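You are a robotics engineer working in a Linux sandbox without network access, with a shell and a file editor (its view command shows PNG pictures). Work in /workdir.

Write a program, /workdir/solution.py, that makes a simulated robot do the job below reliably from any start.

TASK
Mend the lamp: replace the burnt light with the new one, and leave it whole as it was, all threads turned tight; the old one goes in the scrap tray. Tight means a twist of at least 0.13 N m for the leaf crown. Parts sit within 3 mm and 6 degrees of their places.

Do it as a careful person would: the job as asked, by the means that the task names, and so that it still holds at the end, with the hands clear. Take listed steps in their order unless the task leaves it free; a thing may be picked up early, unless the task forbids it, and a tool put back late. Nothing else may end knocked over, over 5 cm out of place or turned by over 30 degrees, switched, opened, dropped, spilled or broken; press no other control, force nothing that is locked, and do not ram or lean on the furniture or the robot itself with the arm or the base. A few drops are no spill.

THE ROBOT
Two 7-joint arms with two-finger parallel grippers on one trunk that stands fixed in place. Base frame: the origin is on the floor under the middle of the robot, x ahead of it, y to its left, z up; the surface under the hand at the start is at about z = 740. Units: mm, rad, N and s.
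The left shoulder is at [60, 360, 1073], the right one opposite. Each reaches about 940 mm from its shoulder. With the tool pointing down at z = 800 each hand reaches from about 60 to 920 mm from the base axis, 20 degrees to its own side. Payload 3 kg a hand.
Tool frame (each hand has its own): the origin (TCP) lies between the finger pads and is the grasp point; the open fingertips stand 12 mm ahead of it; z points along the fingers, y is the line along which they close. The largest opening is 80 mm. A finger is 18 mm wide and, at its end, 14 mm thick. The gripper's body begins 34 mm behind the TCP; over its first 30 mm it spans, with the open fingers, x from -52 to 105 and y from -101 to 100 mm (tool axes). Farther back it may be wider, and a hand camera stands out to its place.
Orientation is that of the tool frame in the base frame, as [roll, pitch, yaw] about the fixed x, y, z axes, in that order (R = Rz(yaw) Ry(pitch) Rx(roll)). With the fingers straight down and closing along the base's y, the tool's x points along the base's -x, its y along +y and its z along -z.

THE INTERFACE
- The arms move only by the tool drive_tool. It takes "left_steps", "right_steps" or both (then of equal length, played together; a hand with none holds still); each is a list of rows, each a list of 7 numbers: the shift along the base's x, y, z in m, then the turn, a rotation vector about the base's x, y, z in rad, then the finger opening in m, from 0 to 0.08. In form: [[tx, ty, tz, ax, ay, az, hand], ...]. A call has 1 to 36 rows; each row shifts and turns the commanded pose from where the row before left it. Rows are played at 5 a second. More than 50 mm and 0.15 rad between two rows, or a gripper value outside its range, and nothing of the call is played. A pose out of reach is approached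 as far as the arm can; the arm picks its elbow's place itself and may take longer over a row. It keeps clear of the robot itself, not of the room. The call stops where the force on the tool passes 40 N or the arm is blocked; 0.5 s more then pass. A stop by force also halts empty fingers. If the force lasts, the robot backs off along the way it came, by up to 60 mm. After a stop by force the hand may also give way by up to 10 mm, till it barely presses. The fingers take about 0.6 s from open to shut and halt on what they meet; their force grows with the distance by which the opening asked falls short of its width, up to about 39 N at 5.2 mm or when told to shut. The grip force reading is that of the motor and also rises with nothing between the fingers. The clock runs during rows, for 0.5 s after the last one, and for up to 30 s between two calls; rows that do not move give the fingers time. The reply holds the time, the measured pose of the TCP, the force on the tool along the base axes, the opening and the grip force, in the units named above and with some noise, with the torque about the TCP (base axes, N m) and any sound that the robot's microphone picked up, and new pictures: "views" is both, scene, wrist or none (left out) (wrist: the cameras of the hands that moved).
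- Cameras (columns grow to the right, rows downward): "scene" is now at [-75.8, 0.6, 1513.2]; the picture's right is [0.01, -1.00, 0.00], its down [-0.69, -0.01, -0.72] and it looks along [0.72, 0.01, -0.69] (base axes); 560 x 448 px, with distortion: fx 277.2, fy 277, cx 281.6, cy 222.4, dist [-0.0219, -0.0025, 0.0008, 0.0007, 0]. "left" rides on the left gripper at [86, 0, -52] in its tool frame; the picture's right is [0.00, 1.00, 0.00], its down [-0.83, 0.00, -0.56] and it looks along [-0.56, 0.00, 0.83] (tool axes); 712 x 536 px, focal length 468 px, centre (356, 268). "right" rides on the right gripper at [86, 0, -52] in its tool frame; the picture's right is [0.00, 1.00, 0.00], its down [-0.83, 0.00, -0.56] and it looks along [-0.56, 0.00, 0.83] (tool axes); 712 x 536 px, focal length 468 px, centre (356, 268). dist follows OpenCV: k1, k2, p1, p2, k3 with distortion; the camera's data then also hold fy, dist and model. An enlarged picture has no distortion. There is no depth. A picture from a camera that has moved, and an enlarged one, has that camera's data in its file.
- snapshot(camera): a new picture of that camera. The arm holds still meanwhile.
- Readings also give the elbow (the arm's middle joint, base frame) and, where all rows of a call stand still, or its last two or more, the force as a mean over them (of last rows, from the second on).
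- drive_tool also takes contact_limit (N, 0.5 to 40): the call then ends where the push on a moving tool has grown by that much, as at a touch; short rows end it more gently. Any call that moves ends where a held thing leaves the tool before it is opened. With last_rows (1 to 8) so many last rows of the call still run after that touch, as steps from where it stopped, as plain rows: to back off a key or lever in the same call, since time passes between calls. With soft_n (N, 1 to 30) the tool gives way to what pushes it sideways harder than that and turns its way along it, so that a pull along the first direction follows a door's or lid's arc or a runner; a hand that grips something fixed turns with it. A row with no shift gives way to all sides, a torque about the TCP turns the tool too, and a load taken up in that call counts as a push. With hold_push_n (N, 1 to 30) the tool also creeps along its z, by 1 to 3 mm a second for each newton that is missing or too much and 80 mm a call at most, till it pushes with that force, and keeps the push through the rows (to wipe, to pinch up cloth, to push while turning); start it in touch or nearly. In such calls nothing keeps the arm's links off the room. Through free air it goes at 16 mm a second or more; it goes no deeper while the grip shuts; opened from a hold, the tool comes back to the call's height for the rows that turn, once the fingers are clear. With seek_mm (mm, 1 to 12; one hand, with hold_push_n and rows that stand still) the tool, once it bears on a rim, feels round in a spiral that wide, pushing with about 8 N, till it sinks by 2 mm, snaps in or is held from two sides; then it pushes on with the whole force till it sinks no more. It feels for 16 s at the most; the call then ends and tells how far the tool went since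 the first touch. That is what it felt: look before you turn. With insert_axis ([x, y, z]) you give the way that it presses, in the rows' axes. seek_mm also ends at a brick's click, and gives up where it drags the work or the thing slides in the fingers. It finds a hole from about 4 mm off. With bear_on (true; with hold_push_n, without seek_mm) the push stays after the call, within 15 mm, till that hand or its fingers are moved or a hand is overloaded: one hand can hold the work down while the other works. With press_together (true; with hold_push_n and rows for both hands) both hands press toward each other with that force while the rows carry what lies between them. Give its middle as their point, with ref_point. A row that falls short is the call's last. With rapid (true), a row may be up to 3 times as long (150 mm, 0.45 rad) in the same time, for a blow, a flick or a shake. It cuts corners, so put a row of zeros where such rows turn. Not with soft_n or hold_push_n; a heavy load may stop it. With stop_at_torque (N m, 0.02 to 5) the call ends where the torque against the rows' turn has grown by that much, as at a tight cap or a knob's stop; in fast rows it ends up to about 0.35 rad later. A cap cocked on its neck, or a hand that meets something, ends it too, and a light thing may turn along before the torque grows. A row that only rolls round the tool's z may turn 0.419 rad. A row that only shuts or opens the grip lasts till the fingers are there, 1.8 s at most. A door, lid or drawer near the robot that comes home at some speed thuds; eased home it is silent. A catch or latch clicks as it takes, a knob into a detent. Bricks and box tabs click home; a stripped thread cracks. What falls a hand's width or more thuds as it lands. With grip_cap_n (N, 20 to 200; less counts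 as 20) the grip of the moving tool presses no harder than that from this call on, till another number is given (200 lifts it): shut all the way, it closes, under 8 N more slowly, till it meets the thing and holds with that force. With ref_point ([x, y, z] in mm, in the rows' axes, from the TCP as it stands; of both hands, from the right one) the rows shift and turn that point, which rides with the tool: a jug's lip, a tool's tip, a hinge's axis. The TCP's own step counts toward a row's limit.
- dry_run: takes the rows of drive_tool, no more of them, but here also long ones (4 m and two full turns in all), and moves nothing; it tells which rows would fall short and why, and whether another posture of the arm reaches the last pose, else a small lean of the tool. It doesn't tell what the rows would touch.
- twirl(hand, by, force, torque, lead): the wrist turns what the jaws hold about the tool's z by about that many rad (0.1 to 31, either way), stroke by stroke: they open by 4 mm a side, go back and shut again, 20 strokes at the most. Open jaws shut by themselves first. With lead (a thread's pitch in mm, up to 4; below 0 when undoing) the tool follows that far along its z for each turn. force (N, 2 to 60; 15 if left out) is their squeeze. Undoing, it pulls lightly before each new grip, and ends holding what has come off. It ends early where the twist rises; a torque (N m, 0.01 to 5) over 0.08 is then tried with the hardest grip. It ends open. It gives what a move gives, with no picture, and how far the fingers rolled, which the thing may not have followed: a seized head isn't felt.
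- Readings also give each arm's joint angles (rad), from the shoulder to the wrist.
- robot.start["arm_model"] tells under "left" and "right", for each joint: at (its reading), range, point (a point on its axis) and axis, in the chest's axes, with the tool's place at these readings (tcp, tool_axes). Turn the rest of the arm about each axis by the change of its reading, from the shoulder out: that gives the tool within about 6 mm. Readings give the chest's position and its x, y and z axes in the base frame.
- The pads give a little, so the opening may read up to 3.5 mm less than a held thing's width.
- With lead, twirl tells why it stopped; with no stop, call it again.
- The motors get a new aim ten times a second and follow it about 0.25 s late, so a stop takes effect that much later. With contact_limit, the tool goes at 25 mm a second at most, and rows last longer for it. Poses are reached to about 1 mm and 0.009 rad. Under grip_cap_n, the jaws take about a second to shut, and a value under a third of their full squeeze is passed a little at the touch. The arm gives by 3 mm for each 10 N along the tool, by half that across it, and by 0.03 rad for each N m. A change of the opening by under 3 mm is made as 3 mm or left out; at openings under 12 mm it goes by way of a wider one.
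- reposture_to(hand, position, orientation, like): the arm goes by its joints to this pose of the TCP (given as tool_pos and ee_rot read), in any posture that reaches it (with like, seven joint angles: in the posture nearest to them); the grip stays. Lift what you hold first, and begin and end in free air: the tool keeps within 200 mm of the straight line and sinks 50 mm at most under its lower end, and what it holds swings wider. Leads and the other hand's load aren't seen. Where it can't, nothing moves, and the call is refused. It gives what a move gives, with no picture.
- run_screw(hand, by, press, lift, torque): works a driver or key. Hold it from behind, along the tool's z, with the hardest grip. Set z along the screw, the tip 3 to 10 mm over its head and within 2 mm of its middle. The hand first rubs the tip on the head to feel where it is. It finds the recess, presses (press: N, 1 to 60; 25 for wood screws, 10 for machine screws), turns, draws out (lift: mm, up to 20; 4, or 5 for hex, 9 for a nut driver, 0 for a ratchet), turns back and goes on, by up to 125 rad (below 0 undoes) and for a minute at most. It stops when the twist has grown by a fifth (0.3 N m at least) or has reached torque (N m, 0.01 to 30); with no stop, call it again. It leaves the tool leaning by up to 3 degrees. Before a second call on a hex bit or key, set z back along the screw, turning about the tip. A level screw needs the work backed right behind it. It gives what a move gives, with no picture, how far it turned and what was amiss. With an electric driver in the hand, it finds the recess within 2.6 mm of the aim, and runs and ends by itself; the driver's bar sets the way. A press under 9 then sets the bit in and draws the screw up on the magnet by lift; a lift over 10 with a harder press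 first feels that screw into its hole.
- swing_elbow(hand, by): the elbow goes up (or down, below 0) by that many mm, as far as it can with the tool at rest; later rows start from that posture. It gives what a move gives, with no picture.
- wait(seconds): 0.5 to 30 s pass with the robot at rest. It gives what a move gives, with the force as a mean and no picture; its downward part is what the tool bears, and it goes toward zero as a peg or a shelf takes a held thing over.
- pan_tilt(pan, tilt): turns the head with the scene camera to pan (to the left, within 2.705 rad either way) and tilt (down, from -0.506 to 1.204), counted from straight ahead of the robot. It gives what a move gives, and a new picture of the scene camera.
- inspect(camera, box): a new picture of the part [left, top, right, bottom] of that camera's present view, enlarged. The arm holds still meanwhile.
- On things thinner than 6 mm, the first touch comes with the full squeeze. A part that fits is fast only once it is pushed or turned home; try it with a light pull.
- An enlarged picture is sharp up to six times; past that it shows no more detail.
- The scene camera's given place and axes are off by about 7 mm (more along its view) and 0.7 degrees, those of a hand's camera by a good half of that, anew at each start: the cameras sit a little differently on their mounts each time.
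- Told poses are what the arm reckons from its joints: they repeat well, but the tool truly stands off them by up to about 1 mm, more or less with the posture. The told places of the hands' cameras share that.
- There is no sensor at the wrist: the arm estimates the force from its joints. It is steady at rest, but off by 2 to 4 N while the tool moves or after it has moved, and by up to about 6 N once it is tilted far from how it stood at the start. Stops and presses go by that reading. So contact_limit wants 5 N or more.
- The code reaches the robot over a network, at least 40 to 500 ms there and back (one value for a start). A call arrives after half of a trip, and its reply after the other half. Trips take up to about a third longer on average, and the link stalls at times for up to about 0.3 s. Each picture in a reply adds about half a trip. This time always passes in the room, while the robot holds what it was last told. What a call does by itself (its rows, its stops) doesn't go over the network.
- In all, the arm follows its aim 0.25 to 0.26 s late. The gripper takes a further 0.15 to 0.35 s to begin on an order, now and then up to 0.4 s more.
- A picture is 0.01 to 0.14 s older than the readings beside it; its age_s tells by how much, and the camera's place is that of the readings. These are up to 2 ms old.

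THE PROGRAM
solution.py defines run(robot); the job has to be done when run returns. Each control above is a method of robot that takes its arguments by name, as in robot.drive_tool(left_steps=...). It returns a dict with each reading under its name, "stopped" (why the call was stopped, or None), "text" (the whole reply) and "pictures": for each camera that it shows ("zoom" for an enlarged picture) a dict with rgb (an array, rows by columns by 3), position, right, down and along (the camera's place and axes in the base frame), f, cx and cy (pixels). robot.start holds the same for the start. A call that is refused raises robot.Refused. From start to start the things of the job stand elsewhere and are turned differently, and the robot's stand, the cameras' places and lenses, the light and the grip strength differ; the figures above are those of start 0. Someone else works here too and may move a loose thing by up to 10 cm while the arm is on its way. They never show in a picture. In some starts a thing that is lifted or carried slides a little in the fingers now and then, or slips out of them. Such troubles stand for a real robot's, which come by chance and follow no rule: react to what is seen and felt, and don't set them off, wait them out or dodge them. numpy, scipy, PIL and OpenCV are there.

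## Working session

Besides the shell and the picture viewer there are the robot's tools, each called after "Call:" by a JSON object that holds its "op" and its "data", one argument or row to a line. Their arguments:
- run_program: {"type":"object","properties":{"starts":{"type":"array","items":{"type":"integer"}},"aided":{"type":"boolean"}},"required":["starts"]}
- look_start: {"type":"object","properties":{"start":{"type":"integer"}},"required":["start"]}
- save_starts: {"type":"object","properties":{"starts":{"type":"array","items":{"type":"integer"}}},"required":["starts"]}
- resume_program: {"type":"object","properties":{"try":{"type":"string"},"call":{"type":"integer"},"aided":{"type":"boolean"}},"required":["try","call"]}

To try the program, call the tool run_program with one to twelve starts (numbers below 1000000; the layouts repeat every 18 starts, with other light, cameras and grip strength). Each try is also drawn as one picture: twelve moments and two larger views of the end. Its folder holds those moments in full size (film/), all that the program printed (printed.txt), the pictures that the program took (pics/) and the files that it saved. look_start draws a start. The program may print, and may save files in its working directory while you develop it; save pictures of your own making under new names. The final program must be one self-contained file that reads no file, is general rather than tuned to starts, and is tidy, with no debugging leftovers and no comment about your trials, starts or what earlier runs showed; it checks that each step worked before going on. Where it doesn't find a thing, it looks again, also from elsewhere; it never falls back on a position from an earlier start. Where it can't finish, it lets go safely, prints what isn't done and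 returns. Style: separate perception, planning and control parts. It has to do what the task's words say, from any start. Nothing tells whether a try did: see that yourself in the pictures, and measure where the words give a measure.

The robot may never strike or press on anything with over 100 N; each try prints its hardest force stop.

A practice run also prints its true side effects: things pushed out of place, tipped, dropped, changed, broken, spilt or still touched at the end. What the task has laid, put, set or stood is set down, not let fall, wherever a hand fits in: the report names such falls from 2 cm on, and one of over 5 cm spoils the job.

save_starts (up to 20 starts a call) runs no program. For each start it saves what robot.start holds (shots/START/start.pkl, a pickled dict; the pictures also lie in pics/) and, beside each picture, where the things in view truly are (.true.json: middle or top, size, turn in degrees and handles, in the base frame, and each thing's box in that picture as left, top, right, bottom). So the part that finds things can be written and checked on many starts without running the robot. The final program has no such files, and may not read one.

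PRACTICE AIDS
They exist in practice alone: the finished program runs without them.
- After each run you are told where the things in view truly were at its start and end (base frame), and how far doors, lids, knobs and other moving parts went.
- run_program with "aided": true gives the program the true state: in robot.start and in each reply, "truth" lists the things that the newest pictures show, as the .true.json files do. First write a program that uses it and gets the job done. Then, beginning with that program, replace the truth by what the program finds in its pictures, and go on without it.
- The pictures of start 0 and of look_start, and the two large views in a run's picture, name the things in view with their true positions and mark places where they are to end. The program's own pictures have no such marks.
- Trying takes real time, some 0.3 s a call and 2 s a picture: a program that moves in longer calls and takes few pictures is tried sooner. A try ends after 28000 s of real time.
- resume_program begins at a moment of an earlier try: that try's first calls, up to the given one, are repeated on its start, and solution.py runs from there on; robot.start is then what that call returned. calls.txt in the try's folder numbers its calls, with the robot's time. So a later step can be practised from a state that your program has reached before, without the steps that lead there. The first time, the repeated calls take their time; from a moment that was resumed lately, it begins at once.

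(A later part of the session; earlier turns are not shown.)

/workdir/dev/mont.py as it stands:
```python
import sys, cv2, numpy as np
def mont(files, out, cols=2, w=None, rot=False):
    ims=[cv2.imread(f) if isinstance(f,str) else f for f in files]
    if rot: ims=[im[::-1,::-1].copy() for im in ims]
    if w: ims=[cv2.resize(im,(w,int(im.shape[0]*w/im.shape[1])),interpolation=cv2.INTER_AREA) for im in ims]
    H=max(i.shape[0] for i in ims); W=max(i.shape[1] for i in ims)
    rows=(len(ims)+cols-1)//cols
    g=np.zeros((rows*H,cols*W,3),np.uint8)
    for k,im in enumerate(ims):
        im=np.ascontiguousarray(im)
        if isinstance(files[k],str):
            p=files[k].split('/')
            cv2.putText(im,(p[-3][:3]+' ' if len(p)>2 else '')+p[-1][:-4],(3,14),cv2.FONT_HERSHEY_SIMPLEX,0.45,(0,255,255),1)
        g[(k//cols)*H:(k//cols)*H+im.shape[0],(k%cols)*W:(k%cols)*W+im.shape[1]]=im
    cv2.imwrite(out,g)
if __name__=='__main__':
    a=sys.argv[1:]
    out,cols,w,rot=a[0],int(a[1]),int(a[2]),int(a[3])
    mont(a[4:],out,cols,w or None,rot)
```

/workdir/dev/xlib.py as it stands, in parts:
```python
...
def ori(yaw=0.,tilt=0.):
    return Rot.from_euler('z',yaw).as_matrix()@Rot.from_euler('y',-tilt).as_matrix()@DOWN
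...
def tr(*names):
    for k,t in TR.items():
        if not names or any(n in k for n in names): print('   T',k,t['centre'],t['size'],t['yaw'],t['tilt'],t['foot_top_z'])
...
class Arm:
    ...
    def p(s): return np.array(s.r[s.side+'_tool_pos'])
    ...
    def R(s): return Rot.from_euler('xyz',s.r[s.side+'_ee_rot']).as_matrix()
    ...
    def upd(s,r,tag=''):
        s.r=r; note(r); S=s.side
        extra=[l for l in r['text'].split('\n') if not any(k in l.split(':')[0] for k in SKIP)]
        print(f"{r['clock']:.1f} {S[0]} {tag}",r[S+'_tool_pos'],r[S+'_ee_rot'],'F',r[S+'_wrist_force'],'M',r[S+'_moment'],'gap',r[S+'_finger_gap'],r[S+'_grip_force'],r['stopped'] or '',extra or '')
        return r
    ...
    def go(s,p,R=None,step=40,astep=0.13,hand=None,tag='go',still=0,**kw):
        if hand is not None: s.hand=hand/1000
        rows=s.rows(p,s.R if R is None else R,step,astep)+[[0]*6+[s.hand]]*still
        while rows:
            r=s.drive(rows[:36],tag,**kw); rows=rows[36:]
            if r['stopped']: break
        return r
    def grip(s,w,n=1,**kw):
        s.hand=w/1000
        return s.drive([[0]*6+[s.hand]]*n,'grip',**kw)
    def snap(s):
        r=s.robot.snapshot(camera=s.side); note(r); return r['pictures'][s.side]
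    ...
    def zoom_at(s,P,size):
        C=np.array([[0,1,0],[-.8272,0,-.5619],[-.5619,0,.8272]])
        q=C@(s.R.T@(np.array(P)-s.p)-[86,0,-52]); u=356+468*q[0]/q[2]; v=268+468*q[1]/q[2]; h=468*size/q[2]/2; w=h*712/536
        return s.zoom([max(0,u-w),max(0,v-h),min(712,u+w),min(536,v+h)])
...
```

```bash
cd /workdir && head -22 runs/003_start2/printed.txt | cut -c1-200; ls runs/003_start2/pics | grep png | tr '\n' ' '; P=runs/003_start2/pics; python3 dev/mont.py pics/m.png 3 560 1 $(ls $P/*.png | sed -n 4,12p)
```

```text
3.5 r go [685.6, -149.5, 900.0] [-3.14, 0.749, -1.572] F [-2.0, -0.1, 2.6] M [-0.33, -0.02, -0.13] gap 79.9 0.0  
5.3 l go [624.3, 110.3, 959.2] [-3.142, 0.291, 3.14] F [-0.1, -0.6, -0.6] M [0.08, -0.15, -0.05] gap 79.9 0.2  
7.4 l go [684.9, 109.9, 931.3] [3.138, 0.007, 3.138] F [1.1, -0.8, -0.5] M [0.18, 0.02, -0.05] gap 79.9 0.0  
8.3 l go [686.0, 109.9, 929.8] [-3.138, 0.007, -3.136] F [0.0, -0.1, -1.5] M [-0.04, 0.13, -0.1] gap 79.9 0.0  
9.8 l go [685.2, 110.1, 929.9] [-3.141, -0.007, 3.138] F [1.0, 0.1, -1.8] M [-0.01, 0.19, 0.11] gap 79.9 0.0  ['left_mean force: [1.08, 0.04, -1.77]', 'right_mean force: [-1.88, 0.03, 3.34]']
12.2 l go [684.3, 110.1, 866.2] [-3.14, 0.0, 3.138] F [-0.8, 0.1, -1.8] M [0.01, -0.28, 0.06] gap 50.0 0.1  
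13.6 l go [685.4, 109.9, 866.0] [-3.14, 0.0, -3.135] F [-1.0, -0.1, -1.7] M [0.11, -0.17, 0.02] gap 50.0 0.0  ['left_mean force: [-1.18, -0.12, -1.58]', 'right_mean force: [-1.73, -0.19, 3.51]']
16.1 l grip [685.4, 110.0, 866.0] [-3.14, 0.0, -3.135] F [-1.4, 0.1, -1.7] M [0.18, -0.2, 0.05] gap 26.7 41.2  ['left_mean force: [-1.44, -0.13, -1.6]', 'right_mean force: [-1.74, -0.18, 3.52]']
   T leaf crown [685.0, 110.0, 871.0] [28.0, 28.0, 45.0] -90.0 0 [849.0, 894.0]
18.3 l turn [685.4, 110.1, 866.0] [-3.14, 0.0, -3.077] F [-0.6, -0.8, -1.1] M [0.15, -0.13, -0.05] gap 26.7 40.4  ['left_mean force: [-0.42, -0.93, -1.25]', 'right_mean force: [-1.73, -0.2, 3.43]']
20.0 l turn [685.3, 110.2, 865.9] [-3.14, -0.001, -3.018] F [-1.9, -1.1, -2.1] M [0.12, -0.16, -0.04] gap 26.5 41.3  ['left_mean force: [-1.87, -0.99, -1.84]', 'right_mean force: [-1.79, -0.2, 3.43]']
21.7 l turn [685.3, 110.2, 865.9] [-3.14, 0.0, -2.96] F [-0.2, -1.9, -2.1] M [0.25, -0.07, 0.07] gap 26.5 40.9  ['left_mean force: [-0.06, -1.86, -2.05]', 'right_mean force: [-1.8, -0.22, 3.43]']
23.4 l turn [685.3, 110.3, 865.9] [-3.14, 0.0, -2.897] F [-0.3, -0.2, -2.8] M [0.0, -0.08, -0.03] gap 26.5 40.9  ['left_mean force: [-0.14, -0.06, -2.74]', 'right_mean force: [-1.77, -0.26, 3.45]']
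25.0 l turn [685.3, 110.3, 865.9] [-3.14, 0.0, -2.838] F [-0.2, -1.2, -1.9] M [0.2, -0.07, -0.01] gap 26.5 41.4  ['left_mean force: [-0.33, -1.41, -1.98]', 'right_mean force: [-1.77, -0.23, 3.43]']
26.7 l turn [685.3, 110.3, 865.9] [-3.14, 0.0, -2.78] F [0.2, -1.6, -0.7] M [0.15, 0.0, 0.09] gap 26.5 41.3  ['left_mean force: [0.42, -1.98, -0.77]', 'right_mean force: [-1.79, -0.23, 3.42]']
28.4 l turn [685.3, 110.4, 865.9] [-3.14, 0.0, -2.718] F [0.5, -2.8, -1.2] M [0.41, -0.12, 0.11] gap 26.5 40.8  ['left_mean force: [0.58, -2.73, -1.24]', 'right_mean force: [-1.74, -0.23, 3.42]']
30.1 l turn [685.3, 110.4, 865.9] [-3.14, 0.0, -2.658] F [1.1, -2.4, 0.2] M [0.37, 0.03, -0.01] gap 26.5 41.3  ['left_mean force: [1.17, -2.62, 0.15]', 'right_mean force: [-1.73, -0.25, 3.4]']
   T citrine shade [685.0, 110.0, 804.0] [56.0, 54.0, 72.0] -91.0 0 [768.0, 840.0]
   T brass collar [685.0, 110.0, 842.0] [43.0, 42.0, 14.0] -91.0 0 [835.0, 849.0]
   T new light [752.0, -86.0, 748.0] [28.0, 28.0, 15.0] 58.0 0 [740.0, 755.0]
   T leaf crown [685.0, 110.0, 872.0] [28.0, 28.0, 45.0] -54.0 0 [849.0, 894.0]
   T scrap tray [644.0, -128.0, 751.0] [110.0, 90.0, 22.0] 126.0 0 [740.0, 762.0]
000_left.png 000_right.png 000_scene.png 004_left.png 005_right.png 006_zoom.png 010_left.png 014_left.png 015_zoom.png 017_left.png 018_zoom.png 030_zoom.png 033_zoom.png 036_zoom.png 039_zoom.png 042_zoom.png 045_zoom.png 048_zoom.png 
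```

View /workdir/pics/m.png

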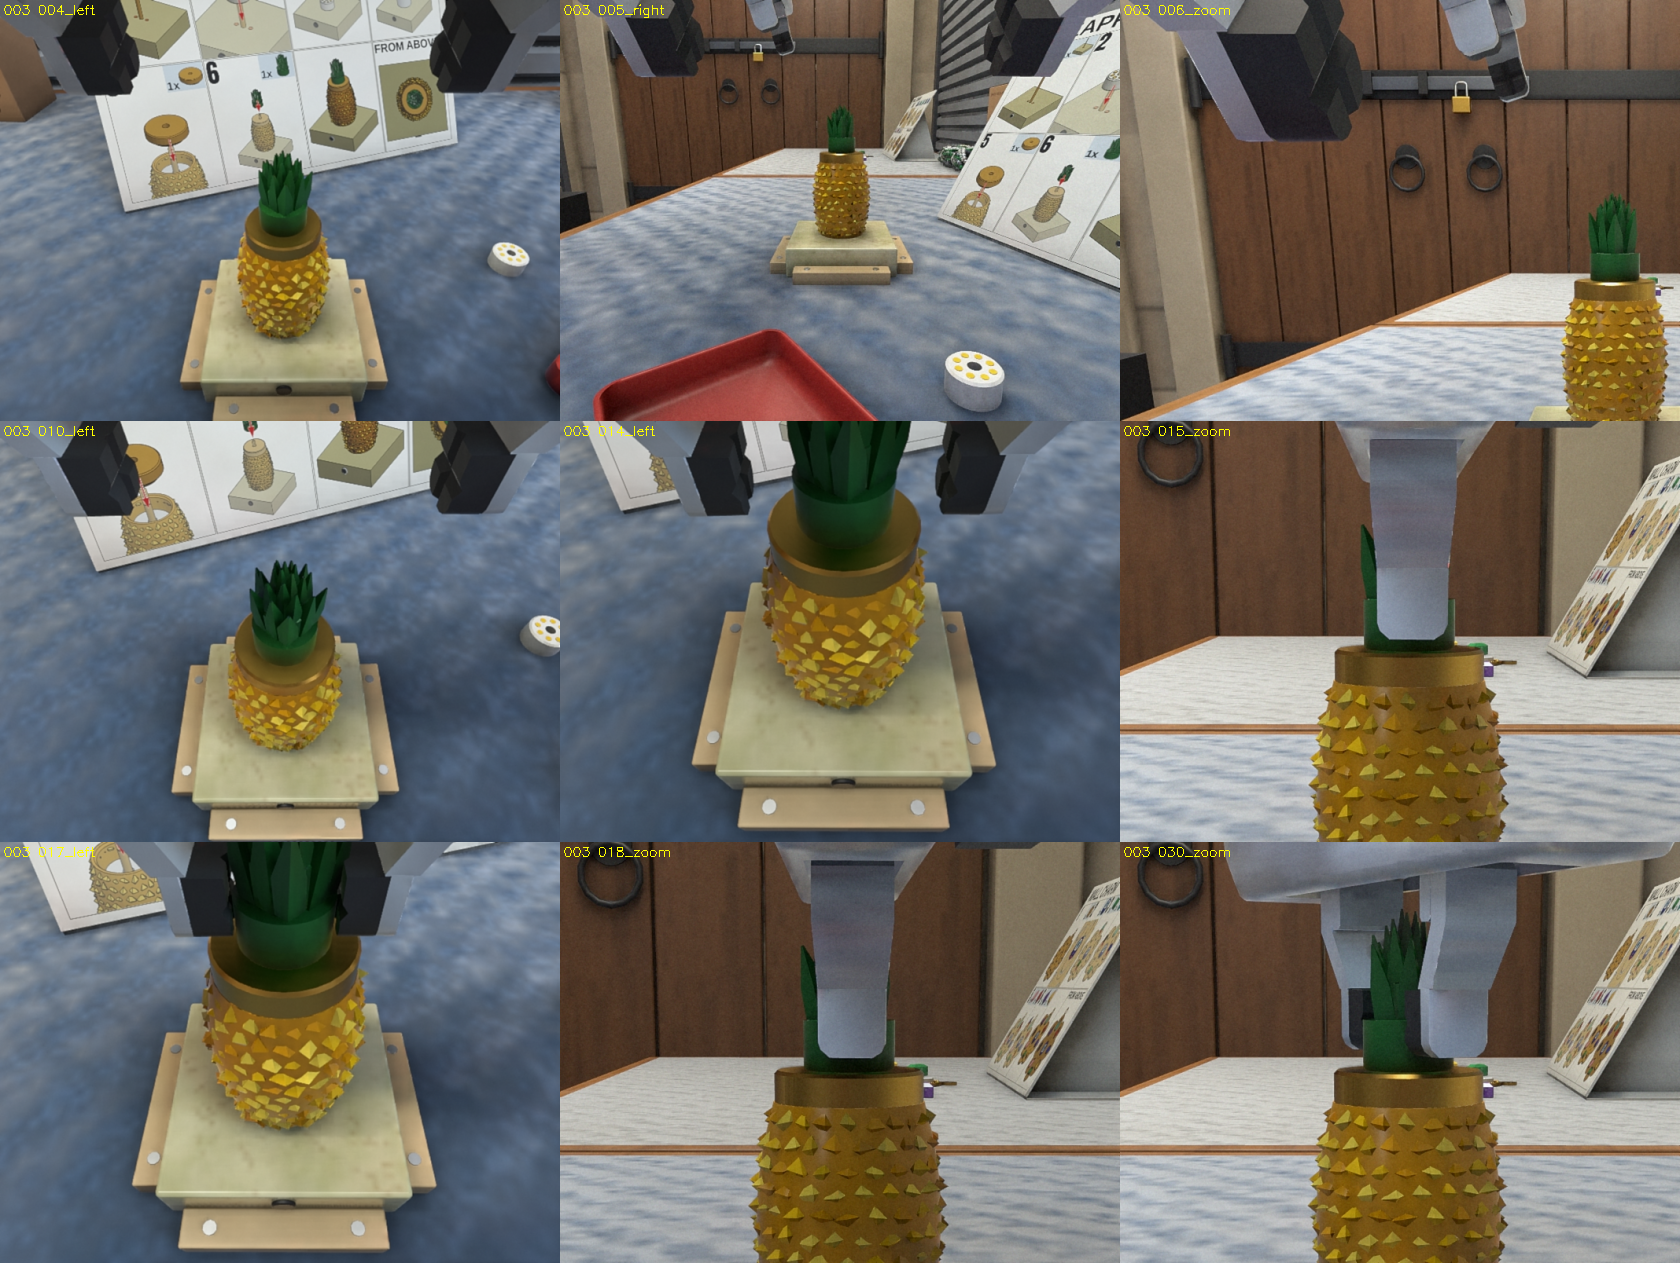

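```bash
cd /workdir && cat > dev/e2.py <<'EOF'
def run(robot):
    L=Arm(robot,'left'); R=Arm(robot,'right')
    x,y=685,110
    for i in range(3):
        r=L.upd(robot.twirl(hand='left',by=-20,force=30,lead=-1.0),'twirl')
        R.zoom_at([x,y,860],120); tr('crown')
        if L.gap<30: break
    L.snap()
EOF
cat dev/xlib.py dev/e2.py > solution.py; tail -3 runs/003_start2/calls.txt
```

```text
35 167.2 s inspect
36 196.4 s twirl
37 196.6 s inspect
```

Call:
{"op": "resume_program", "data": {
  "try": "003_start2",
  "call": 36,
  "aided": true
}}

```text
start 2: the program ran to its end; ended at 267 s after 3 calls; force stops 0; side effects: pine crown is still touched; picture: runs/004_start2/film.png
truly, at the start (base frame, mm): citrine shade middle [685.0, 110.0, 804.0], turned -90.0 degrees; brass collar middle [685.0, 110.0, 842.0], turned -90.0 degrees; new light middle [752.0, -86.0, 748.0], turned 58.0 degrees; leaf crown middle [685.0, 110.0, 871.0], turned -90.0 degrees; scrap tray top [644.0, -128.0, 744.0], turned 126.0 degrees; scrap tray middle [644.0, -128.0, 751.0], turned 126.0 degrees; marble lamp foot middle [685.0, 110.0, 800.0], turned -90.0 degrees
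truly, at the end (base frame, mm): citrine shade middle [685.0, 110.0, 804.0], turned -89.0 degrees; brass collar middle [685.0, 110.0, 842.0], turned -89.0 degrees; new light middle [752.0, -86.0, 748.0], turned 58.0 degrees; leaf crown middle [685.0, 111.0, 881.0], turned -50.0 degrees; scrap tray top [644.0, -128.0, 744.0], turned 126.0 degrees; marble lamp foot middle [685.0, 110.0, 800.0], turned -89.0 degrees; scrap tray middle [644.0, -128.0, 751.0], turned 126.0 degrees; pineapple lamp leaflet middle [986.0, 106.0, 873.0], turned -70.0 degrees
266.5 l twirl [684.5, 110.7, 875.5] [-3.133, -0.003, -1.279] F [0.6, -1.0, -3.0] M [0.15, 0.09, -0.12] gap 26.5 24.8 it has come off its thread and is still held ['fingers rolled: -12.758', 'strokes: 7', 'stopped: it has come off its thread and is still held']
   T leaf crown [685.0, 111.0, 881.0] [28.0, 28.0, 45.0] -50.0 1 [858.0, 904.0]
```

```bash
cd /workdir && cat > dev/e3.py <<'EOF'
def show_under(L,R,x,y,dz):
    L.go([x,y,960],ori(0,0))
    Rt=Rot.from_euler('x',-0.9).as_matrix()@ori(0,0)
    L.go([x,y-70,925],Rt)
    R.zoom_at(L.p+L.R[:,2]*dz,70)
    L.go([x,y,970],ori(0,0))
def park(L,xy,z):
    L.go([*xy,L.p[2]],ori(0,0)); L.go([*xy,z+8],ori(0,0))
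    L.go([*xy,z-3],step=1,contact_limit=5,tag='touch')
    L.snap(); L.grip(min(80,L.gap+25),1); L.go(L.p+[0,0,60]); L.snap()
    L.go([*xy,930])
def run(robot):
    L=Arm(robot,'left'); R=Arm(robot,'right'); L.hand=0
    x,y=685,110
    L.go([x,y,900]); show_under(L,R,x,y,15)
    park(L,(x-130,y+20),740+17); tr('crown')
    L.go([x,y,930],ori(0,0),hand=70); L.snap(); L.zoom_at([x,y,850],60); R.zoom_at([x,y,850],60)
    L.go([x,y,853],ori(0,0),step=20); L.grip(0,1); L.snap(); R.zoom_at([x,y,850],80)
    L.go(L.p+[0,0,35],step=5); L.snap(); R.zoom_at([x,y,865],80); tr('collar')
    show_under(L,R,x,y,15)
    park(L,(x-130,y+140),740+18); tr('collar')
    L.go([x,y,930],ori(0,0),hand=80); L.snap(); L.zoom_at([x,y,835],70)
    L.go([x,y,831],ori(0,0),step=20); L.grip(0,1,grip_cap_n=20); L.snap(); R.zoom_at([x,y,830],120)
    L.go(L.p+[0,0,100],step=8); L.snap(); R.zoom_at([x,y,850],200); tr()
    show_under(L,R,x,y,63)
    park(L,(x,y+200),740+63); tr()
    L.go([x,y,930],ori(0,0),hand=80); L.snap(); L.zoom_at([x,y,820],100); R.zoom_at([x,y,810],120); tr()
EOF
cat dev/xlib.py dev/e3.py > solution.py; tail -3 runs/004_start2/calls.txt
```

```text
37 266.5 s twirl
38 266.6 s inspect
39 266.9 s snapshot
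```

Call:
{"op": "resume_program", "data": {
  "try": "004_start2",
  "call": 37,
  "aided": true
}}

```text
start 2: the program ran to its end; ended at 343 s after 62 calls; force stops 0; side effects: none; picture: runs/005_start2/film.png
truly, at the start (base frame, mm): citrine shade middle [685.0, 110.0, 804.0], turned -90.0 degrees; brass collar middle [685.0, 110.0, 842.0], turned -90.0 degrees; new light middle [752.0, -86.0, 748.0], turned 58.0 degrees; leaf crown middle [685.0, 110.0, 871.0], turned -90.0 degrees; scrap tray top [644.0, -128.0, 744.0], turned 126.0 degrees; scrap tray middle [644.0, -128.0, 751.0], turned 126.0 degrees; marble lamp foot middle [685.0, 110.0, 800.0], turned -90.0 degrees
truly, at the end (base frame, mm): frosted diffuser middle [685.0, 110.0, 798.0], turned -89.0 degrees; citrine shade middle [686.0, 310.0, 776.0], turned -89.0 degrees; brass collar middle [555.0, 250.0, 747.0], turned -85.0 degrees; new light middle [752.0, -86.0, 748.0], turned 58.0 degrees; leaf crown middle [555.0, 130.0, 762.0], turned -158.0 degrees; scrap tray top [644.0, -128.0, 744.0], turned 126.0 degrees; scrap tray middle [644.0, -128.0, 751.0], turned 126.0 degrees; marble lamp foot middle [685.0, 110.0, 800.0], turned -89.0 degrees; pineapple lamp leaflet middle [986.0, 106.0, 873.0], turned -70.0 degrees
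, -3.141] F [1.8, -1.6, -3.4] M [0.03, 0.08, 0.14] gap 53.6 19.8  
332.8 l go [685.3, 309.6, 811.2] [3.14, 0.007, -3.14] F [0.1, -1.1, -3.1] M [0.0, 0.05, -0.06] gap 53.6 20.0  
335.9 l touch [685.7, 310.0, 803.7] [3.14, 0.005, -3.14] F [1.3, -2.0, -0.8] M [0.21, 0.15, -0.17] gap 53.6 19.3 stopped in row 12 (left hand): the force on the tool changed by as much as was asked; the commanded pose now lies on the row's line, as far along as the tool got ["stopped in row 12 (left hand): the force on the tool changed by as much as was asked; the commanded pose now lies on the row's line, as far along as the tool got"]
337.5 l grip [685.7, 310.0, 803.6] [3.14, 0.005, -3.14] F [0.8, -2.0, -0.9] M [0.22, 0.12, -0.19] gap 78.5 0.0  ['left_mean force: [0.98, -2.0, -0.81]', 'right_mean force: [-1.24, -1.46, 2.64]']
338.6 l go [684.9, 310.5, 863.4] [3.14, 0.005, -3.14] F [1.1, -0.1, -1.6] M [0.03, 0.01, 0.02] gap 78.5 0.0  
340.0 l go [685.0, 309.6, 929.8] [3.14, 0.005, -3.14] F [0.7, 0.7, -0.8] M [-0.1, 0.13, 0.1] gap 78.5 0.0  
   T citrine shade [686.0, 310.0, 776.0] [56.0, 54.0, 72.0] -89.0 0 [740.0, 812.0]
   T brass collar [555.0, 250.0, 747.0] [43.0, 42.0, 14.0] -85.0 0 [740.0, 754.0]
   T new light [752.0, -86.0, 748.0] [28.0, 28.0, 15.0] 58.0 0 [740.0, 755.0]
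   T leaf crown [555.0, 130.0, 762.0] [28.0, 28.0, 45.0] -158.0 0 [740.0, 785.0]
   T marble lamp foot [685.0, 110.0, 800.0] [100.0, 100.0, 119.0] -89.0 0 [740.0, 859.0]
   T scrap tray [644.0, -128.0, 751.0] [110.0, 90.0, 22.0] 126.0 0 [740.0, 762.0]
   T pineapple lamp leaflet [986.0, 106.0, 873.0] [420.0, 193.0, 265.0] -70.0 0 [740.0, 1005.0]
   T frosted diffuser [685.0, 110.0, 798.0] [35.0, 34.0, 61.0] -89.0 0 [768.0, 829.0]
341.7 l go [685.0, 110.1, 930.1] [3.14, -0.005, -3.136] F [0.3, 1.6, -0.9] M [-0.08, -0.19, -0.11] gap 78.5 0.0  
   T citrine shade [686.0, 310.0, 776.0] [56.0, 54.0, 72.0] -89.0 0 [740.0, 812.0]
   T brass collar [555.0, 250.0, 747.0] [43.0, 42.0, 14.0] -85.0 0 [740.0, 754.0]
   T new light [752.0, -86.0, 748.0] [28.0, 28.0, 15.0] 58.0 0 [740.0, 755.0]
   T leaf crown [555.0, 130.0, 762.0] [28.0, 28.0, 45.0] -158.0 0 [740.0, 785.0]
   T marble lamp foot [685.0, 110.0, 800.0] [100.0, 100.0, 119.0] -89.0 0 [740.0, 859.0]
   T scrap tray [644.0, -128.0, 751.0] [110.0, 90.0, 22.0] 126.0 0 [740.0, 762.0]
   T pineapple lamp leaflet [986.0, 106.0, 873.0] [420.0, 193.0, 265.0] -70.0 0 [740.0, 1005.0]
   T frosted diffuser [685.0, 110.0, 798.0] [35.0, 34.0, 61.0] -89.0 0 [768.0, 829.0]
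```

```bash
cd /workdir; grep -E "touch|grip|T " runs/005_start2/printed.txt | cut -c1-220 | head -24; P=runs/005_start2/pics; ls $P | grep png | tr '\n' ' '; python3 dev/mont.py pics/m.png 4 450 1 $(ls $P/*.png | sed -n 1,12p); python3 dev/mont.py pics/m2.png 4 450 1 $(ls $P/*.png | sed -n 13,28p)
```

```text
282.3 l touch [555.3, 129.8, 756.8] [-3.14, 0.002, 3.136] F [0.7, 0.0, -0.4] M [-0.01, -0.03, 0.03] gap 26.5 41.1 stopped in row 10 (left hand): the force on the tool changed by as much as was asked; the commanded pose n
283.9 l grip [555.3, 129.8, 756.8] [-3.14, 0.002, 3.136] F [1.0, -0.1, -0.2] M [-0.02, 0.0, 0.03] gap 51.4 0.0  ['left_mean force: [0.75, -0.06, -0.25]', 'right_mean force: [-0.3, -1.4, 1.32]']
   T leaf crown [555.0, 130.0, 762.0] [28.0, 28.0, 45.0] -158.0 0 [740.0, 785.0]
292.4 l grip [684.9, 109.7, 852.2] [3.141, -0.002, -3.136] F [2.2, -1.2, -0.4] M [0.16, 0.16, 0.04] gap 42.6 41.6  ['left_mean force: [2.2, -1.38, -0.36]', 'right_mean force: [-2.08, -1.41, 2.22]']
   T brass collar [685.0, 110.0, 877.0] [43.0, 42.0, 14.0] -89.0 0 [870.0, 884.0]
307.6 l touch [555.4, 250.2, 758.1] [3.138, 0.0, -3.14] F [2.7, -1.0, -0.1] M [0.11, 0.23, 0.06] gap 42.3 40.5 stopped in row 11 (left hand): the force on the tool changed by as much as was asked; the commanded pose now 
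309.1 l grip [555.4, 250.2, 758.1] [3.138, 0.0, -3.14] F [2.7, -1.3, 0.4] M [0.13, 0.23, 0.05] gap 67.3 0.0  ['left_mean force: [2.59, -1.34, 0.26]', 'right_mean force: [-1.32, -0.13, 3.16]']
   T brass collar [555.0, 250.0, 747.0] [43.0, 42.0, 14.0] -85.0 0 [740.0, 754.0]
319.7 l grip [684.6, 109.2, 831.5] [3.14, -0.002, 3.138] F [1.8, -2.0, -1.0] M [0.27, 0.23, 0.12] gap 53.8 19.6  ['left_mean force: [1.8, -1.57, -0.91]', 'right_mean force: [-2.35, -0.97, 3.1]']
   T citrine shade [685.0, 109.0, 904.0] [56.0, 54.0, 72.0] -89.0 0 [868.0, 940.0]
   T brass collar [555.0, 250.0, 747.0] [43.0, 42.0, 14.0] -85.0 0 [740.0, 754.0]
   T new light [752.0, -86.0, 748.0] [28.0, 28.0, 15.0] 58.0 0 [740.0, 755.0]
   T leaf crown [555.0, 130.0, 762.0] [28.0, 28.0, 45.0] -158.0 0 [740.0, 785.0]
   T marble lamp foot [685.0, 110.0, 800.0] [100.0, 100.0, 119.0] -89.0 0 [740.0, 859.0]
   T scrap tray [644.0, -128.0, 751.0] [110.0, 90.0, 22.0] 126.0 0 [740.0, 762.0]
   T pineapple lamp leaflet [986.0, 106.0, 873.0] [420.0, 193.0, 265.0] -70.0 0 [740.0, 1005.0]
   T frosted diffuser [685.0, 110.0, 798.0] [35.0, 34.0, 61.0] -89.0 0 [768.0, 829.0]
335.9 l touch [685.7, 310.0, 803.7] [3.14, 0.005, -3.14] F [1.3, -2.0, -0.8] M [0.21, 0.15, -0.17] gap 53.6 19.3 stopped in row 12 (left hand): the force on the tool changed by as much as was asked; the commanded pose no
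337.5 l grip [685.7, 310.0, 803.6] [3.14, 0.005, -3.14] F [0.8, -2.0, -0.9] M [0.22, 0.12, -0.19] gap 78.5 0.0  ['left_mean force: [0.98, -2.0, -0.81]', 'right_mean force: [-1.24, -1.46, 2.64]']
   T citrine shade [686.0, 310.0, 776.0] [56.0, 54.0, 72.0] -89.0 0 [740.0, 812.0]
   T brass collar [555.0, 250.0, 747.0] [43.0, 42.0, 14.0] -85.0 0 [740.0, 754.0]
   T new light [752.0, -86.0, 748.0] [28.0, 28.0, 15.0] 58.0 0 [740.0, 755.0]
   T leaf crown [555.0, 130.0, 762.0] [28.0, 28.0, 45.0] -158.0 0 [740.0, 785.0]
   T marble lamp foot [685.0, 110.0, 800.0] [100.0, 100.0, 119.0] -89.0 0 [740.0, 859.0]
055_zoom.png 061_left.png 064_left.png 067_left.png 068_zoom.png 069_zoom.png 072_left.png 073_zoom.png 075_left.png 076_zoom.png 080_zoom.png 085_left.png 088_left.png 091_left.png 092_zoom.png 096_left.png 097_zoom.png 099_left.png 100_zoom.png 103_zoom.png 109_left.png 112_left.png 115_left.png 116_zoom.png 117_zoom.png 
```

View /workdir/pics/m.png

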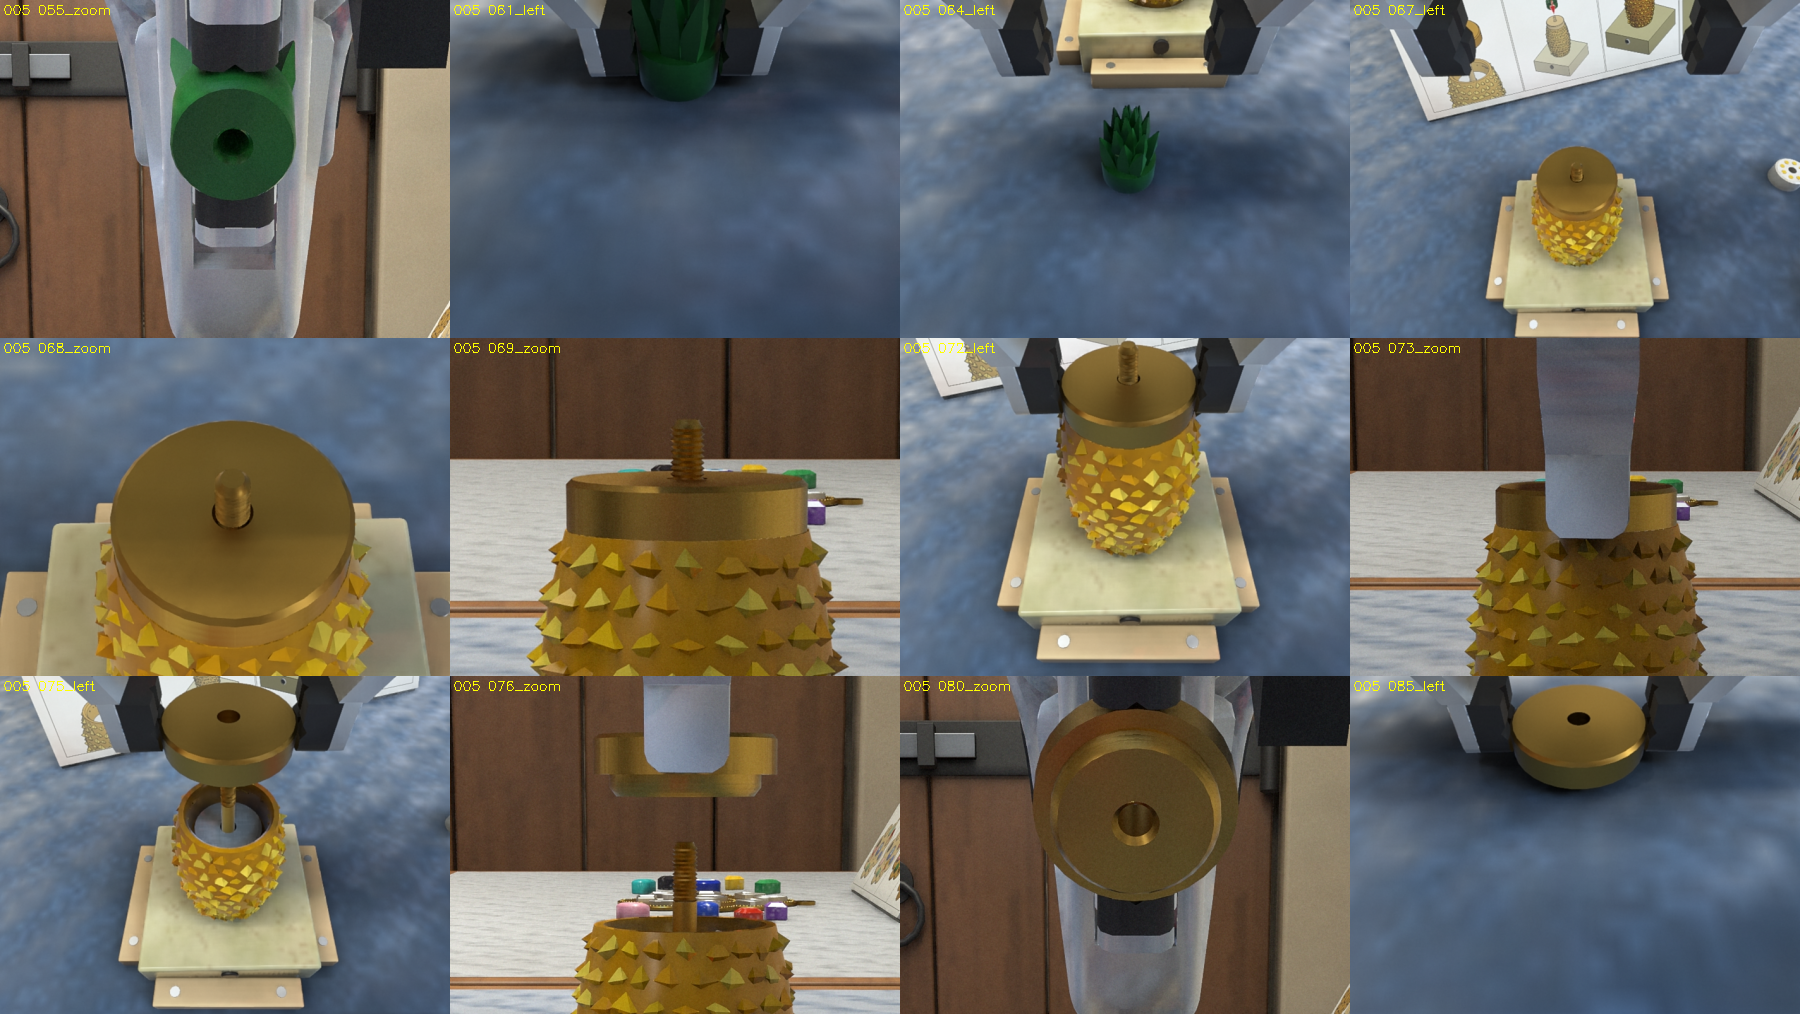

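View /workdir/pics/m2.png

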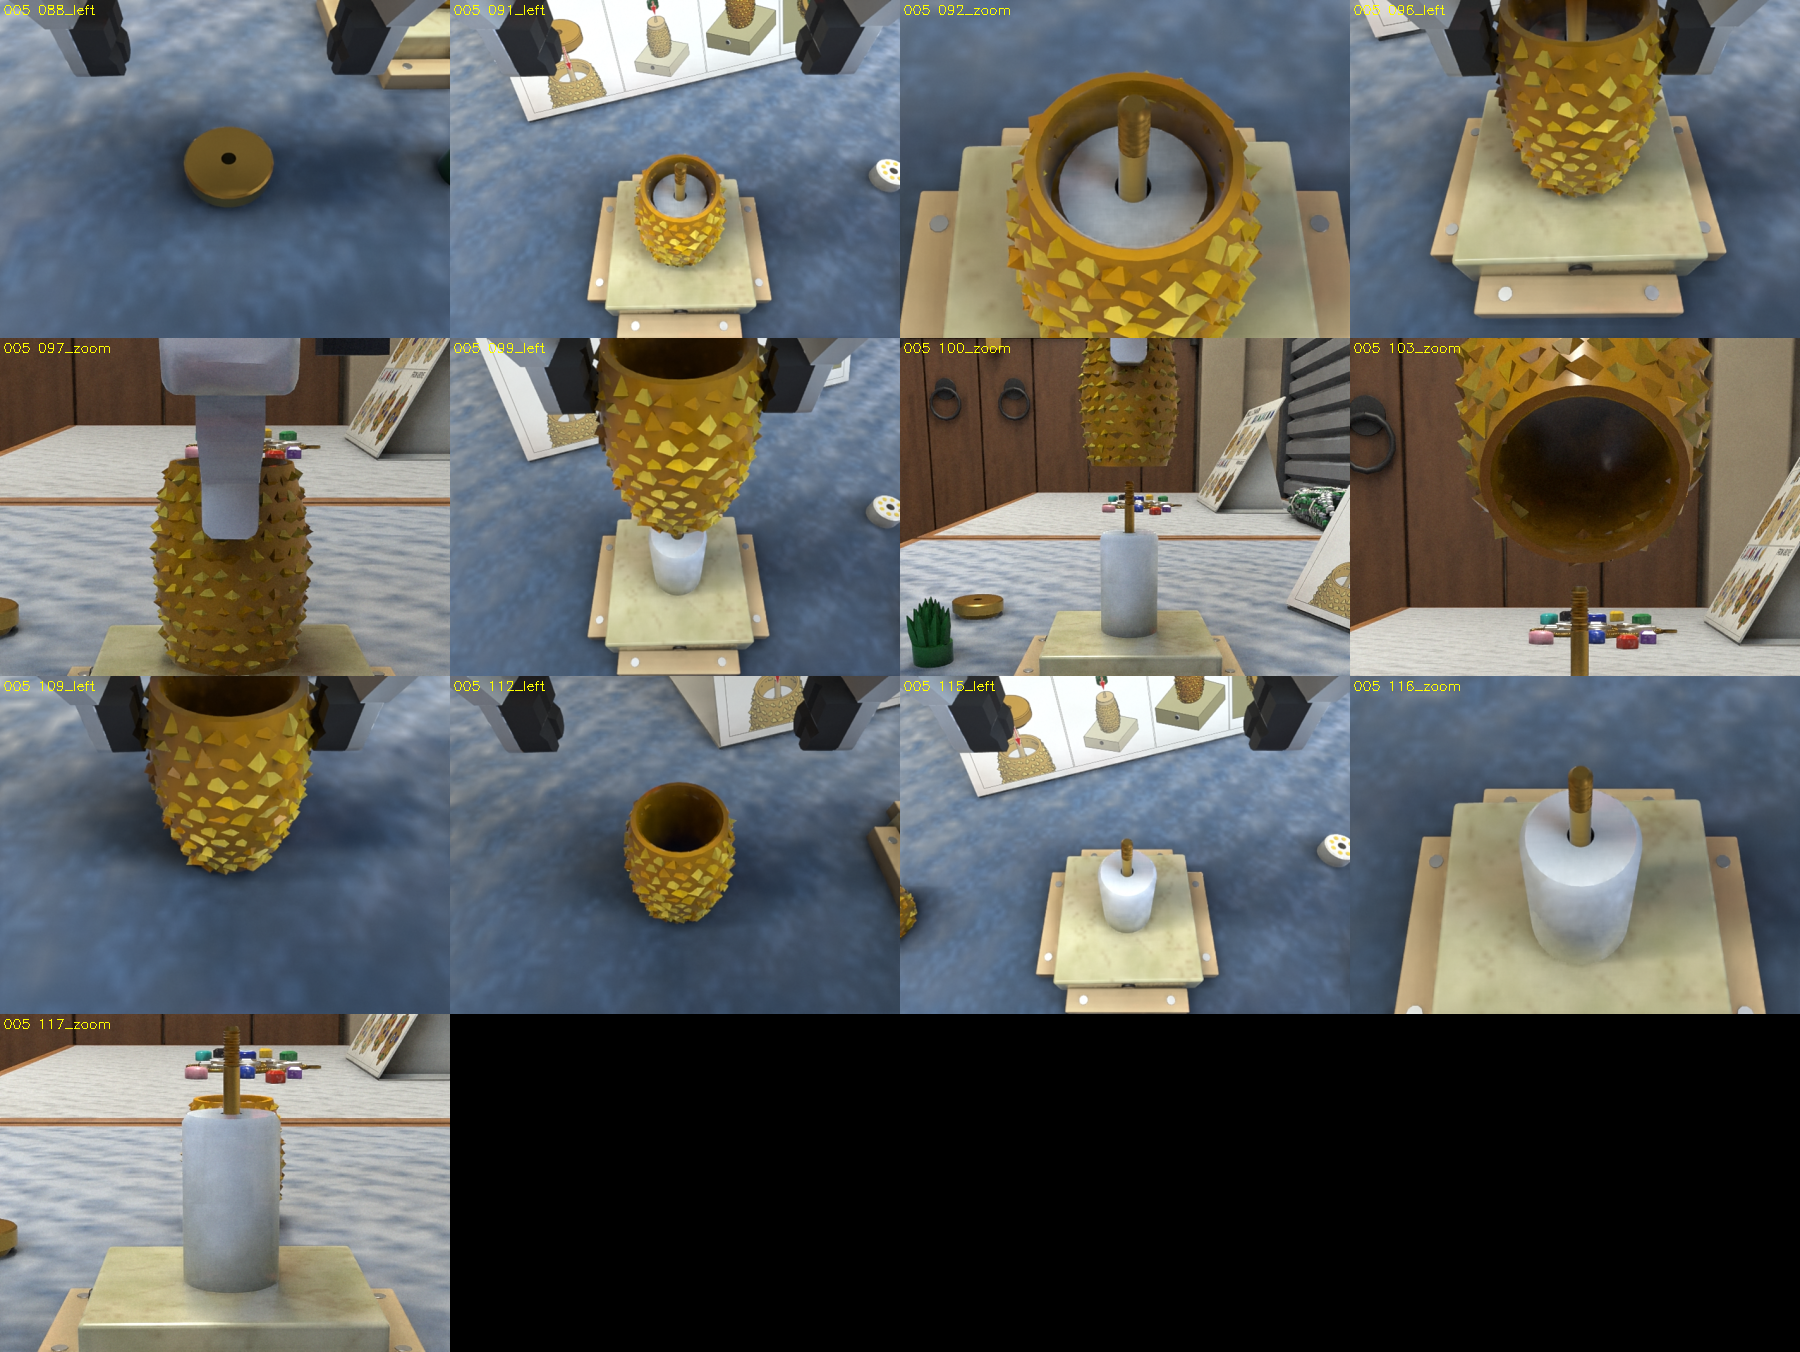

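```bash
cd /workdir && sed -i "s/r\['stopped'\] or '',extra or '')/[e[:150] for e in extra if 'mean force' not in e] or '')/" dev/xlib.py && cat > dev/e4.py <<'EOF'
def show_under(L,R,x,y,dz,R0=None):
    R0=ori(0,0) if R0 is None else R0
    L.go([x,y,960],R0)
    Rt=Rot.from_euler('x',-1.0).as_matrix()@R0
    L.go([x,y-70,945],Rt)
    R.zoom_at(L.p+L.R[:,2]*dz,50)
    L.go([x,y,970],R0)
def park(L,xy,z):
    L.go([*xy,L.p[2]]); L.go([*xy,z+8])
    L.go([*xy,z-3],step=1,contact_limit=5,tag='touch')
    L.snap(); L.grip(min(80,L.gap+20),1); L.go(L.p+[0,0,60]); L.snap()
    L.go([*xy,930])
def run(robot):
    L=Arm(robot,'left'); R=Arm(robot,'right')
    x,y=685,110
    L.go([x,y,829],ori(0,0),step=20,hand=60); L.grip(0,1,grip_cap_n=20); L.snap()
    L.go(L.p+[0,0,100],step=8); L.snap(); tr('light','diff')
    show_under(L,R,x,y,60)
    park(L,(x-130,y+260),740+61)
    L.go([x,y,900],ori(0,0),hand=50); L.zoom_at([x,y,800],80)
    t=0.7; Rt=ori(0,t); tcp=np.array([x,y,778])-Rt[:,2]*4
    L.go(tcp+[-40,0,100],Rt); L.go(tcp+[-40,0,30],Rt,step=15); L.snap()
    L.go(tcp,Rt,step=3,contact_limit=6); L.go(tcp,L.R,step=3,contact_limit=6); L.snap(); R.zoom_at([x-50,y,810],170)
    L.grip(0,1); tr('light')
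    L.go(L.p+[0,0,98],step=6); L.snap(); R.zoom_at([x,y,860],80); tr('light')
    show_under(L,R,x,y,4,Rt)
    park(L,(644,-128),744+13); tr('light')
    tcp=np.array([752,-86,750])-Rt[:,2]*4
    L.go(tcp+[-30,0,60],Rt); L.snap(); 
EOF
cat dev/xlib.py dev/e4.py > solution.py; tail -4 runs/005_start2/calls.txt; sed -i 's/    park(L,(644,-128),744+13)/    R.go([500,-400,1050],ori(0,0)); park(L,(644,-128),744+13)/' solution.py
```

```text
96 341.7 s drive_tool
97 341.9 s snapshot
98 342.1 s inspect
99 342.4 s inspect
```

Call:
{"op": "resume_program", "data": {
  "try": "005_start2",
  "call": 96,
  "aided": true
}}

```text
start 2: the program ran to its end; ended at 408 s after 45 calls; force stops 0; side effects: none; picture: runs/006_start2/film.png
truly, at the start (base frame, mm): citrine shade middle [685.0, 110.0, 804.0], turned -90.0 degrees; brass collar middle [685.0, 110.0, 842.0], turned -90.0 degrees; new light middle [752.0, -86.0, 748.0], turned 58.0 degrees; leaf crown middle [685.0, 110.0, 871.0], turned -90.0 degrees; scrap tray top [644.0, -128.0, 744.0], turned 126.0 degrees; scrap tray middle [644.0, -128.0, 751.0], turned 126.0 degrees; marble lamp foot middle [685.0, 110.0, 800.0], turned -90.0 degrees
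truly, at the end (base frame, mm): frosted diffuser middle [555.0, 371.0, 770.0], turned -88.0 degrees; new light middle [813.0, -71.0, 748.0], turned 59.0 degrees; scrap tray top [644.0, -128.0, 744.0], turned 126.0 degrees; scrap tray middle [644.0, -128.0, 751.0], turned 126.0 degrees; marble lamp foot middle [685.0, 110.0, 800.0], turned -89.0 degrees; pineapple lamp leaflet middle [986.0, 106.0, 873.0], turned -70.0 degrees
.1 ["stopped in row 7 (left hand): the force on the tool changed by as much as was asked; the commanded pose now lies on the row's line, as far along as th"]
375.3 l go [657.7, 109.1, 799.9] [3.14, 0.696, 3.14] F [2.3, -1.9, -0.3] M [0.24, 0.0, 0.2] gap 49.7 0.1 ["stopped in row 4 (left hand): the force on the tool changed by as much as was asked; the commanded pose now lies on the row's line, as far along as th"]
378.9 l grip [657.4, 110.2, 800.0] [3.136, 0.702, 3.14] F [1.9, -2.1, -1.3] M [0.21, -0.04, 0.25] gap 0.0 14.0 
   T new light [752.0, -86.0, 748.0] [28.0, 28.0, 15.0] 58.0 0 [740.0, 755.0]
   T burnt light [685.0, 110.0, 776.0] [28.0, 28.0, 15.0] -89.0 0 [768.0, 783.0]
383.0 l go [657.4, 110.3, 898.4] [3.136, 0.702, 3.14] F [2.4, -1.8, -1.8] M [0.11, 0.08, 0.24] gap 0.0 13.8 
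   T new light [752.0, -86.0, 748.0] [28.0, 28.0, 15.0] 58.0 0 [740.0, 755.0]
   T burnt light [685.0, 110.0, 776.0] [28.0, 28.0, 15.0] -89.0 0 [768.0, 783.0]
385.4 l go [685.1, 109.5, 958.9] [-3.138, 0.7, -3.138] F [3.1, -2.6, -1.4] M [0.39, 0.04, 0.35] gap 0.0 14.0 
387.9 l go [685.2, 40.0, 945.8] [-2.03, 0.362, -2.527] F [2.0, -2.5, 0.8] M [0.32, -0.12, 0.1] gap 0.0 14.1 
391.3 l go [685.2, 110.7, 970.4] [-3.134, 0.698, -3.138] F [3.1, -3.1, -1.3] M [0.33, 0.09, 0.33] gap 0.0 14.0 
395.0 r go [499.8, -399.3, 1049.9] [-3.14, 0.002, 3.14] F [-1.1, 0.8, 1.9] M [-0.25, -0.16, 0.07] gap 79.9 0.1 
397.0 l go [643.9, -128.0, 969.8] [-3.138, 0.698, -3.137] F [2.2, -1.0, -1.1] M [0.0, 0.11, 0.27] gap 0.0 14.3 
398.9 l go [644.8, -128.6, 765.0] [-3.134, 0.698, -3.137] F [2.8, -0.1, 0.9] M [0.04, 0.23, -0.05] gap 0.0 14.3 
401.0 l touch [643.4, -128.1, 762.9] [-3.136, 0.693, -3.138] F [3.2, -0.3, 2.9] M [0.07, 0.4, -0.09] gap 0.0 14.1 ["stopped in row 7 (left hand): the force on the tool changed by as much as was asked; the commanded pose now lies on the row's line, as far along as th"]
402.8 l grip [643.3, -128.1, 763.2] [-3.133, 0.694, -3.136] F [4.0, -0.3, 2.3] M [0.1, 0.4, -0.13] gap 20.0 0.0 
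404.1 l go [643.3, -128.0, 822.9] [-3.131, 0.7, -3.136] F [3.0, -2.5, -1.6] M [0.2, 0.18, 0.26] gap 20.0 0.0 
405.7 l go [644.0, -127.6, 929.0] [-3.133, 0.698, -3.137] F [0.8, -0.6, -0.2] M [0.03, -0.08, 0.3] gap 20.0 0.0 
   T new light [752.0, -86.0, 748.0] [28.0, 28.0, 15.0] 58.0 0 [740.0, 755.0]
   T burnt light [685.0, 110.0, 776.0] [28.0, 28.0, 15.0] -89.0 0 [768.0, 783.0]
407.2 l go [720.0, -87.3, 813.7] [-3.142, 0.698, -3.14] F [0.8, -2.4, -0.5] M [0.16, 0.12, 0.19] gap 20.0 0.1
```

```bash
cd /workdir; sed -n 14,26p runs/006_start2/printed.txt | cut -c1-220 ; P=runs/006_start2/pics; python3 dev/mont.py pics/m.png 4 450 1 $(ls $P/*.png | sed -n 1,16p)
```

```text
363.9 l go [554.4, 370.7, 866.8] [3.14, 0.002, -3.14] F [1.2, -1.2, -2.0] M [0.12, -0.02, -0.02] gap 53.8 0.0 
365.3 l go [555.1, 370.1, 929.6] [3.14, 0.002, -3.141] F [2.4, -0.8, -2.1] M [0.01, 0.24, 0.1] gap 53.8 0.0 
367.6 l go [685.1, 109.6, 900.0] [3.136, 0.0, -3.14] F [0.9, -0.7, -1.1] M [0.26, -0.04, -0.07] gap 49.7 0.1 
369.9 l go [642.2, 110.0, 880.6] [-3.138, 0.697, 3.14] F [1.8, -2.1, 1.7] M [0.11, 0.19, 0.17] gap 49.7 0.1 
371.5 l go [642.0, 111.0, 811.0] [-3.138, 0.705, 3.141] F [3.1, -2.3, 0.1] M [0.26, 0.3, 0.23] gap 49.7 0.0 
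373.9 l go [654.5, 109.9, 802.8] [-3.138, 0.703, 3.141] F [3.5, -1.3, -0.3] M [0.23, 0.2, 0.17] gap 49.7 0.1 ["stopped in row 7 (left hand): the force on the tool changed by as much as was asked; the commanded pose now l
375.3 l go [657.7, 109.1, 799.9] [3.14, 0.696, 3.14] F [2.3, -1.9, -0.3] M [0.24, 0.0, 0.2] gap 49.7 0.1 ["stopped in row 4 (left hand): the force on the tool changed by as much as was asked; the commanded pose now lies 
378.9 l grip [657.4, 110.2, 800.0] [3.136, 0.702, 3.14] F [1.9, -2.1, -1.3] M [0.21, -0.04, 0.25] gap 0.0 14.0 
   T new light [752.0, -86.0, 748.0] [28.0, 28.0, 15.0] 58.0 0 [740.0, 755.0]
   T burnt light [685.0, 110.0, 776.0] [28.0, 28.0, 15.0] -89.0 0 [768.0, 783.0]
383.0 l go [657.4, 110.3, 898.4] [3.136, 0.702, 3.14] F [2.4, -1.8, -1.8] M [0.11, 0.08, 0.24] gap 0.0 13.8 
   T new light [752.0, -86.0, 748.0] [28.0, 28.0, 15.0] 58.0 0 [740.0, 755.0]
   T burnt light [685.0, 110.0, 776.0] [28.0, 28.0, 15.0] -89.0 0 [768.0, 783.0]
```

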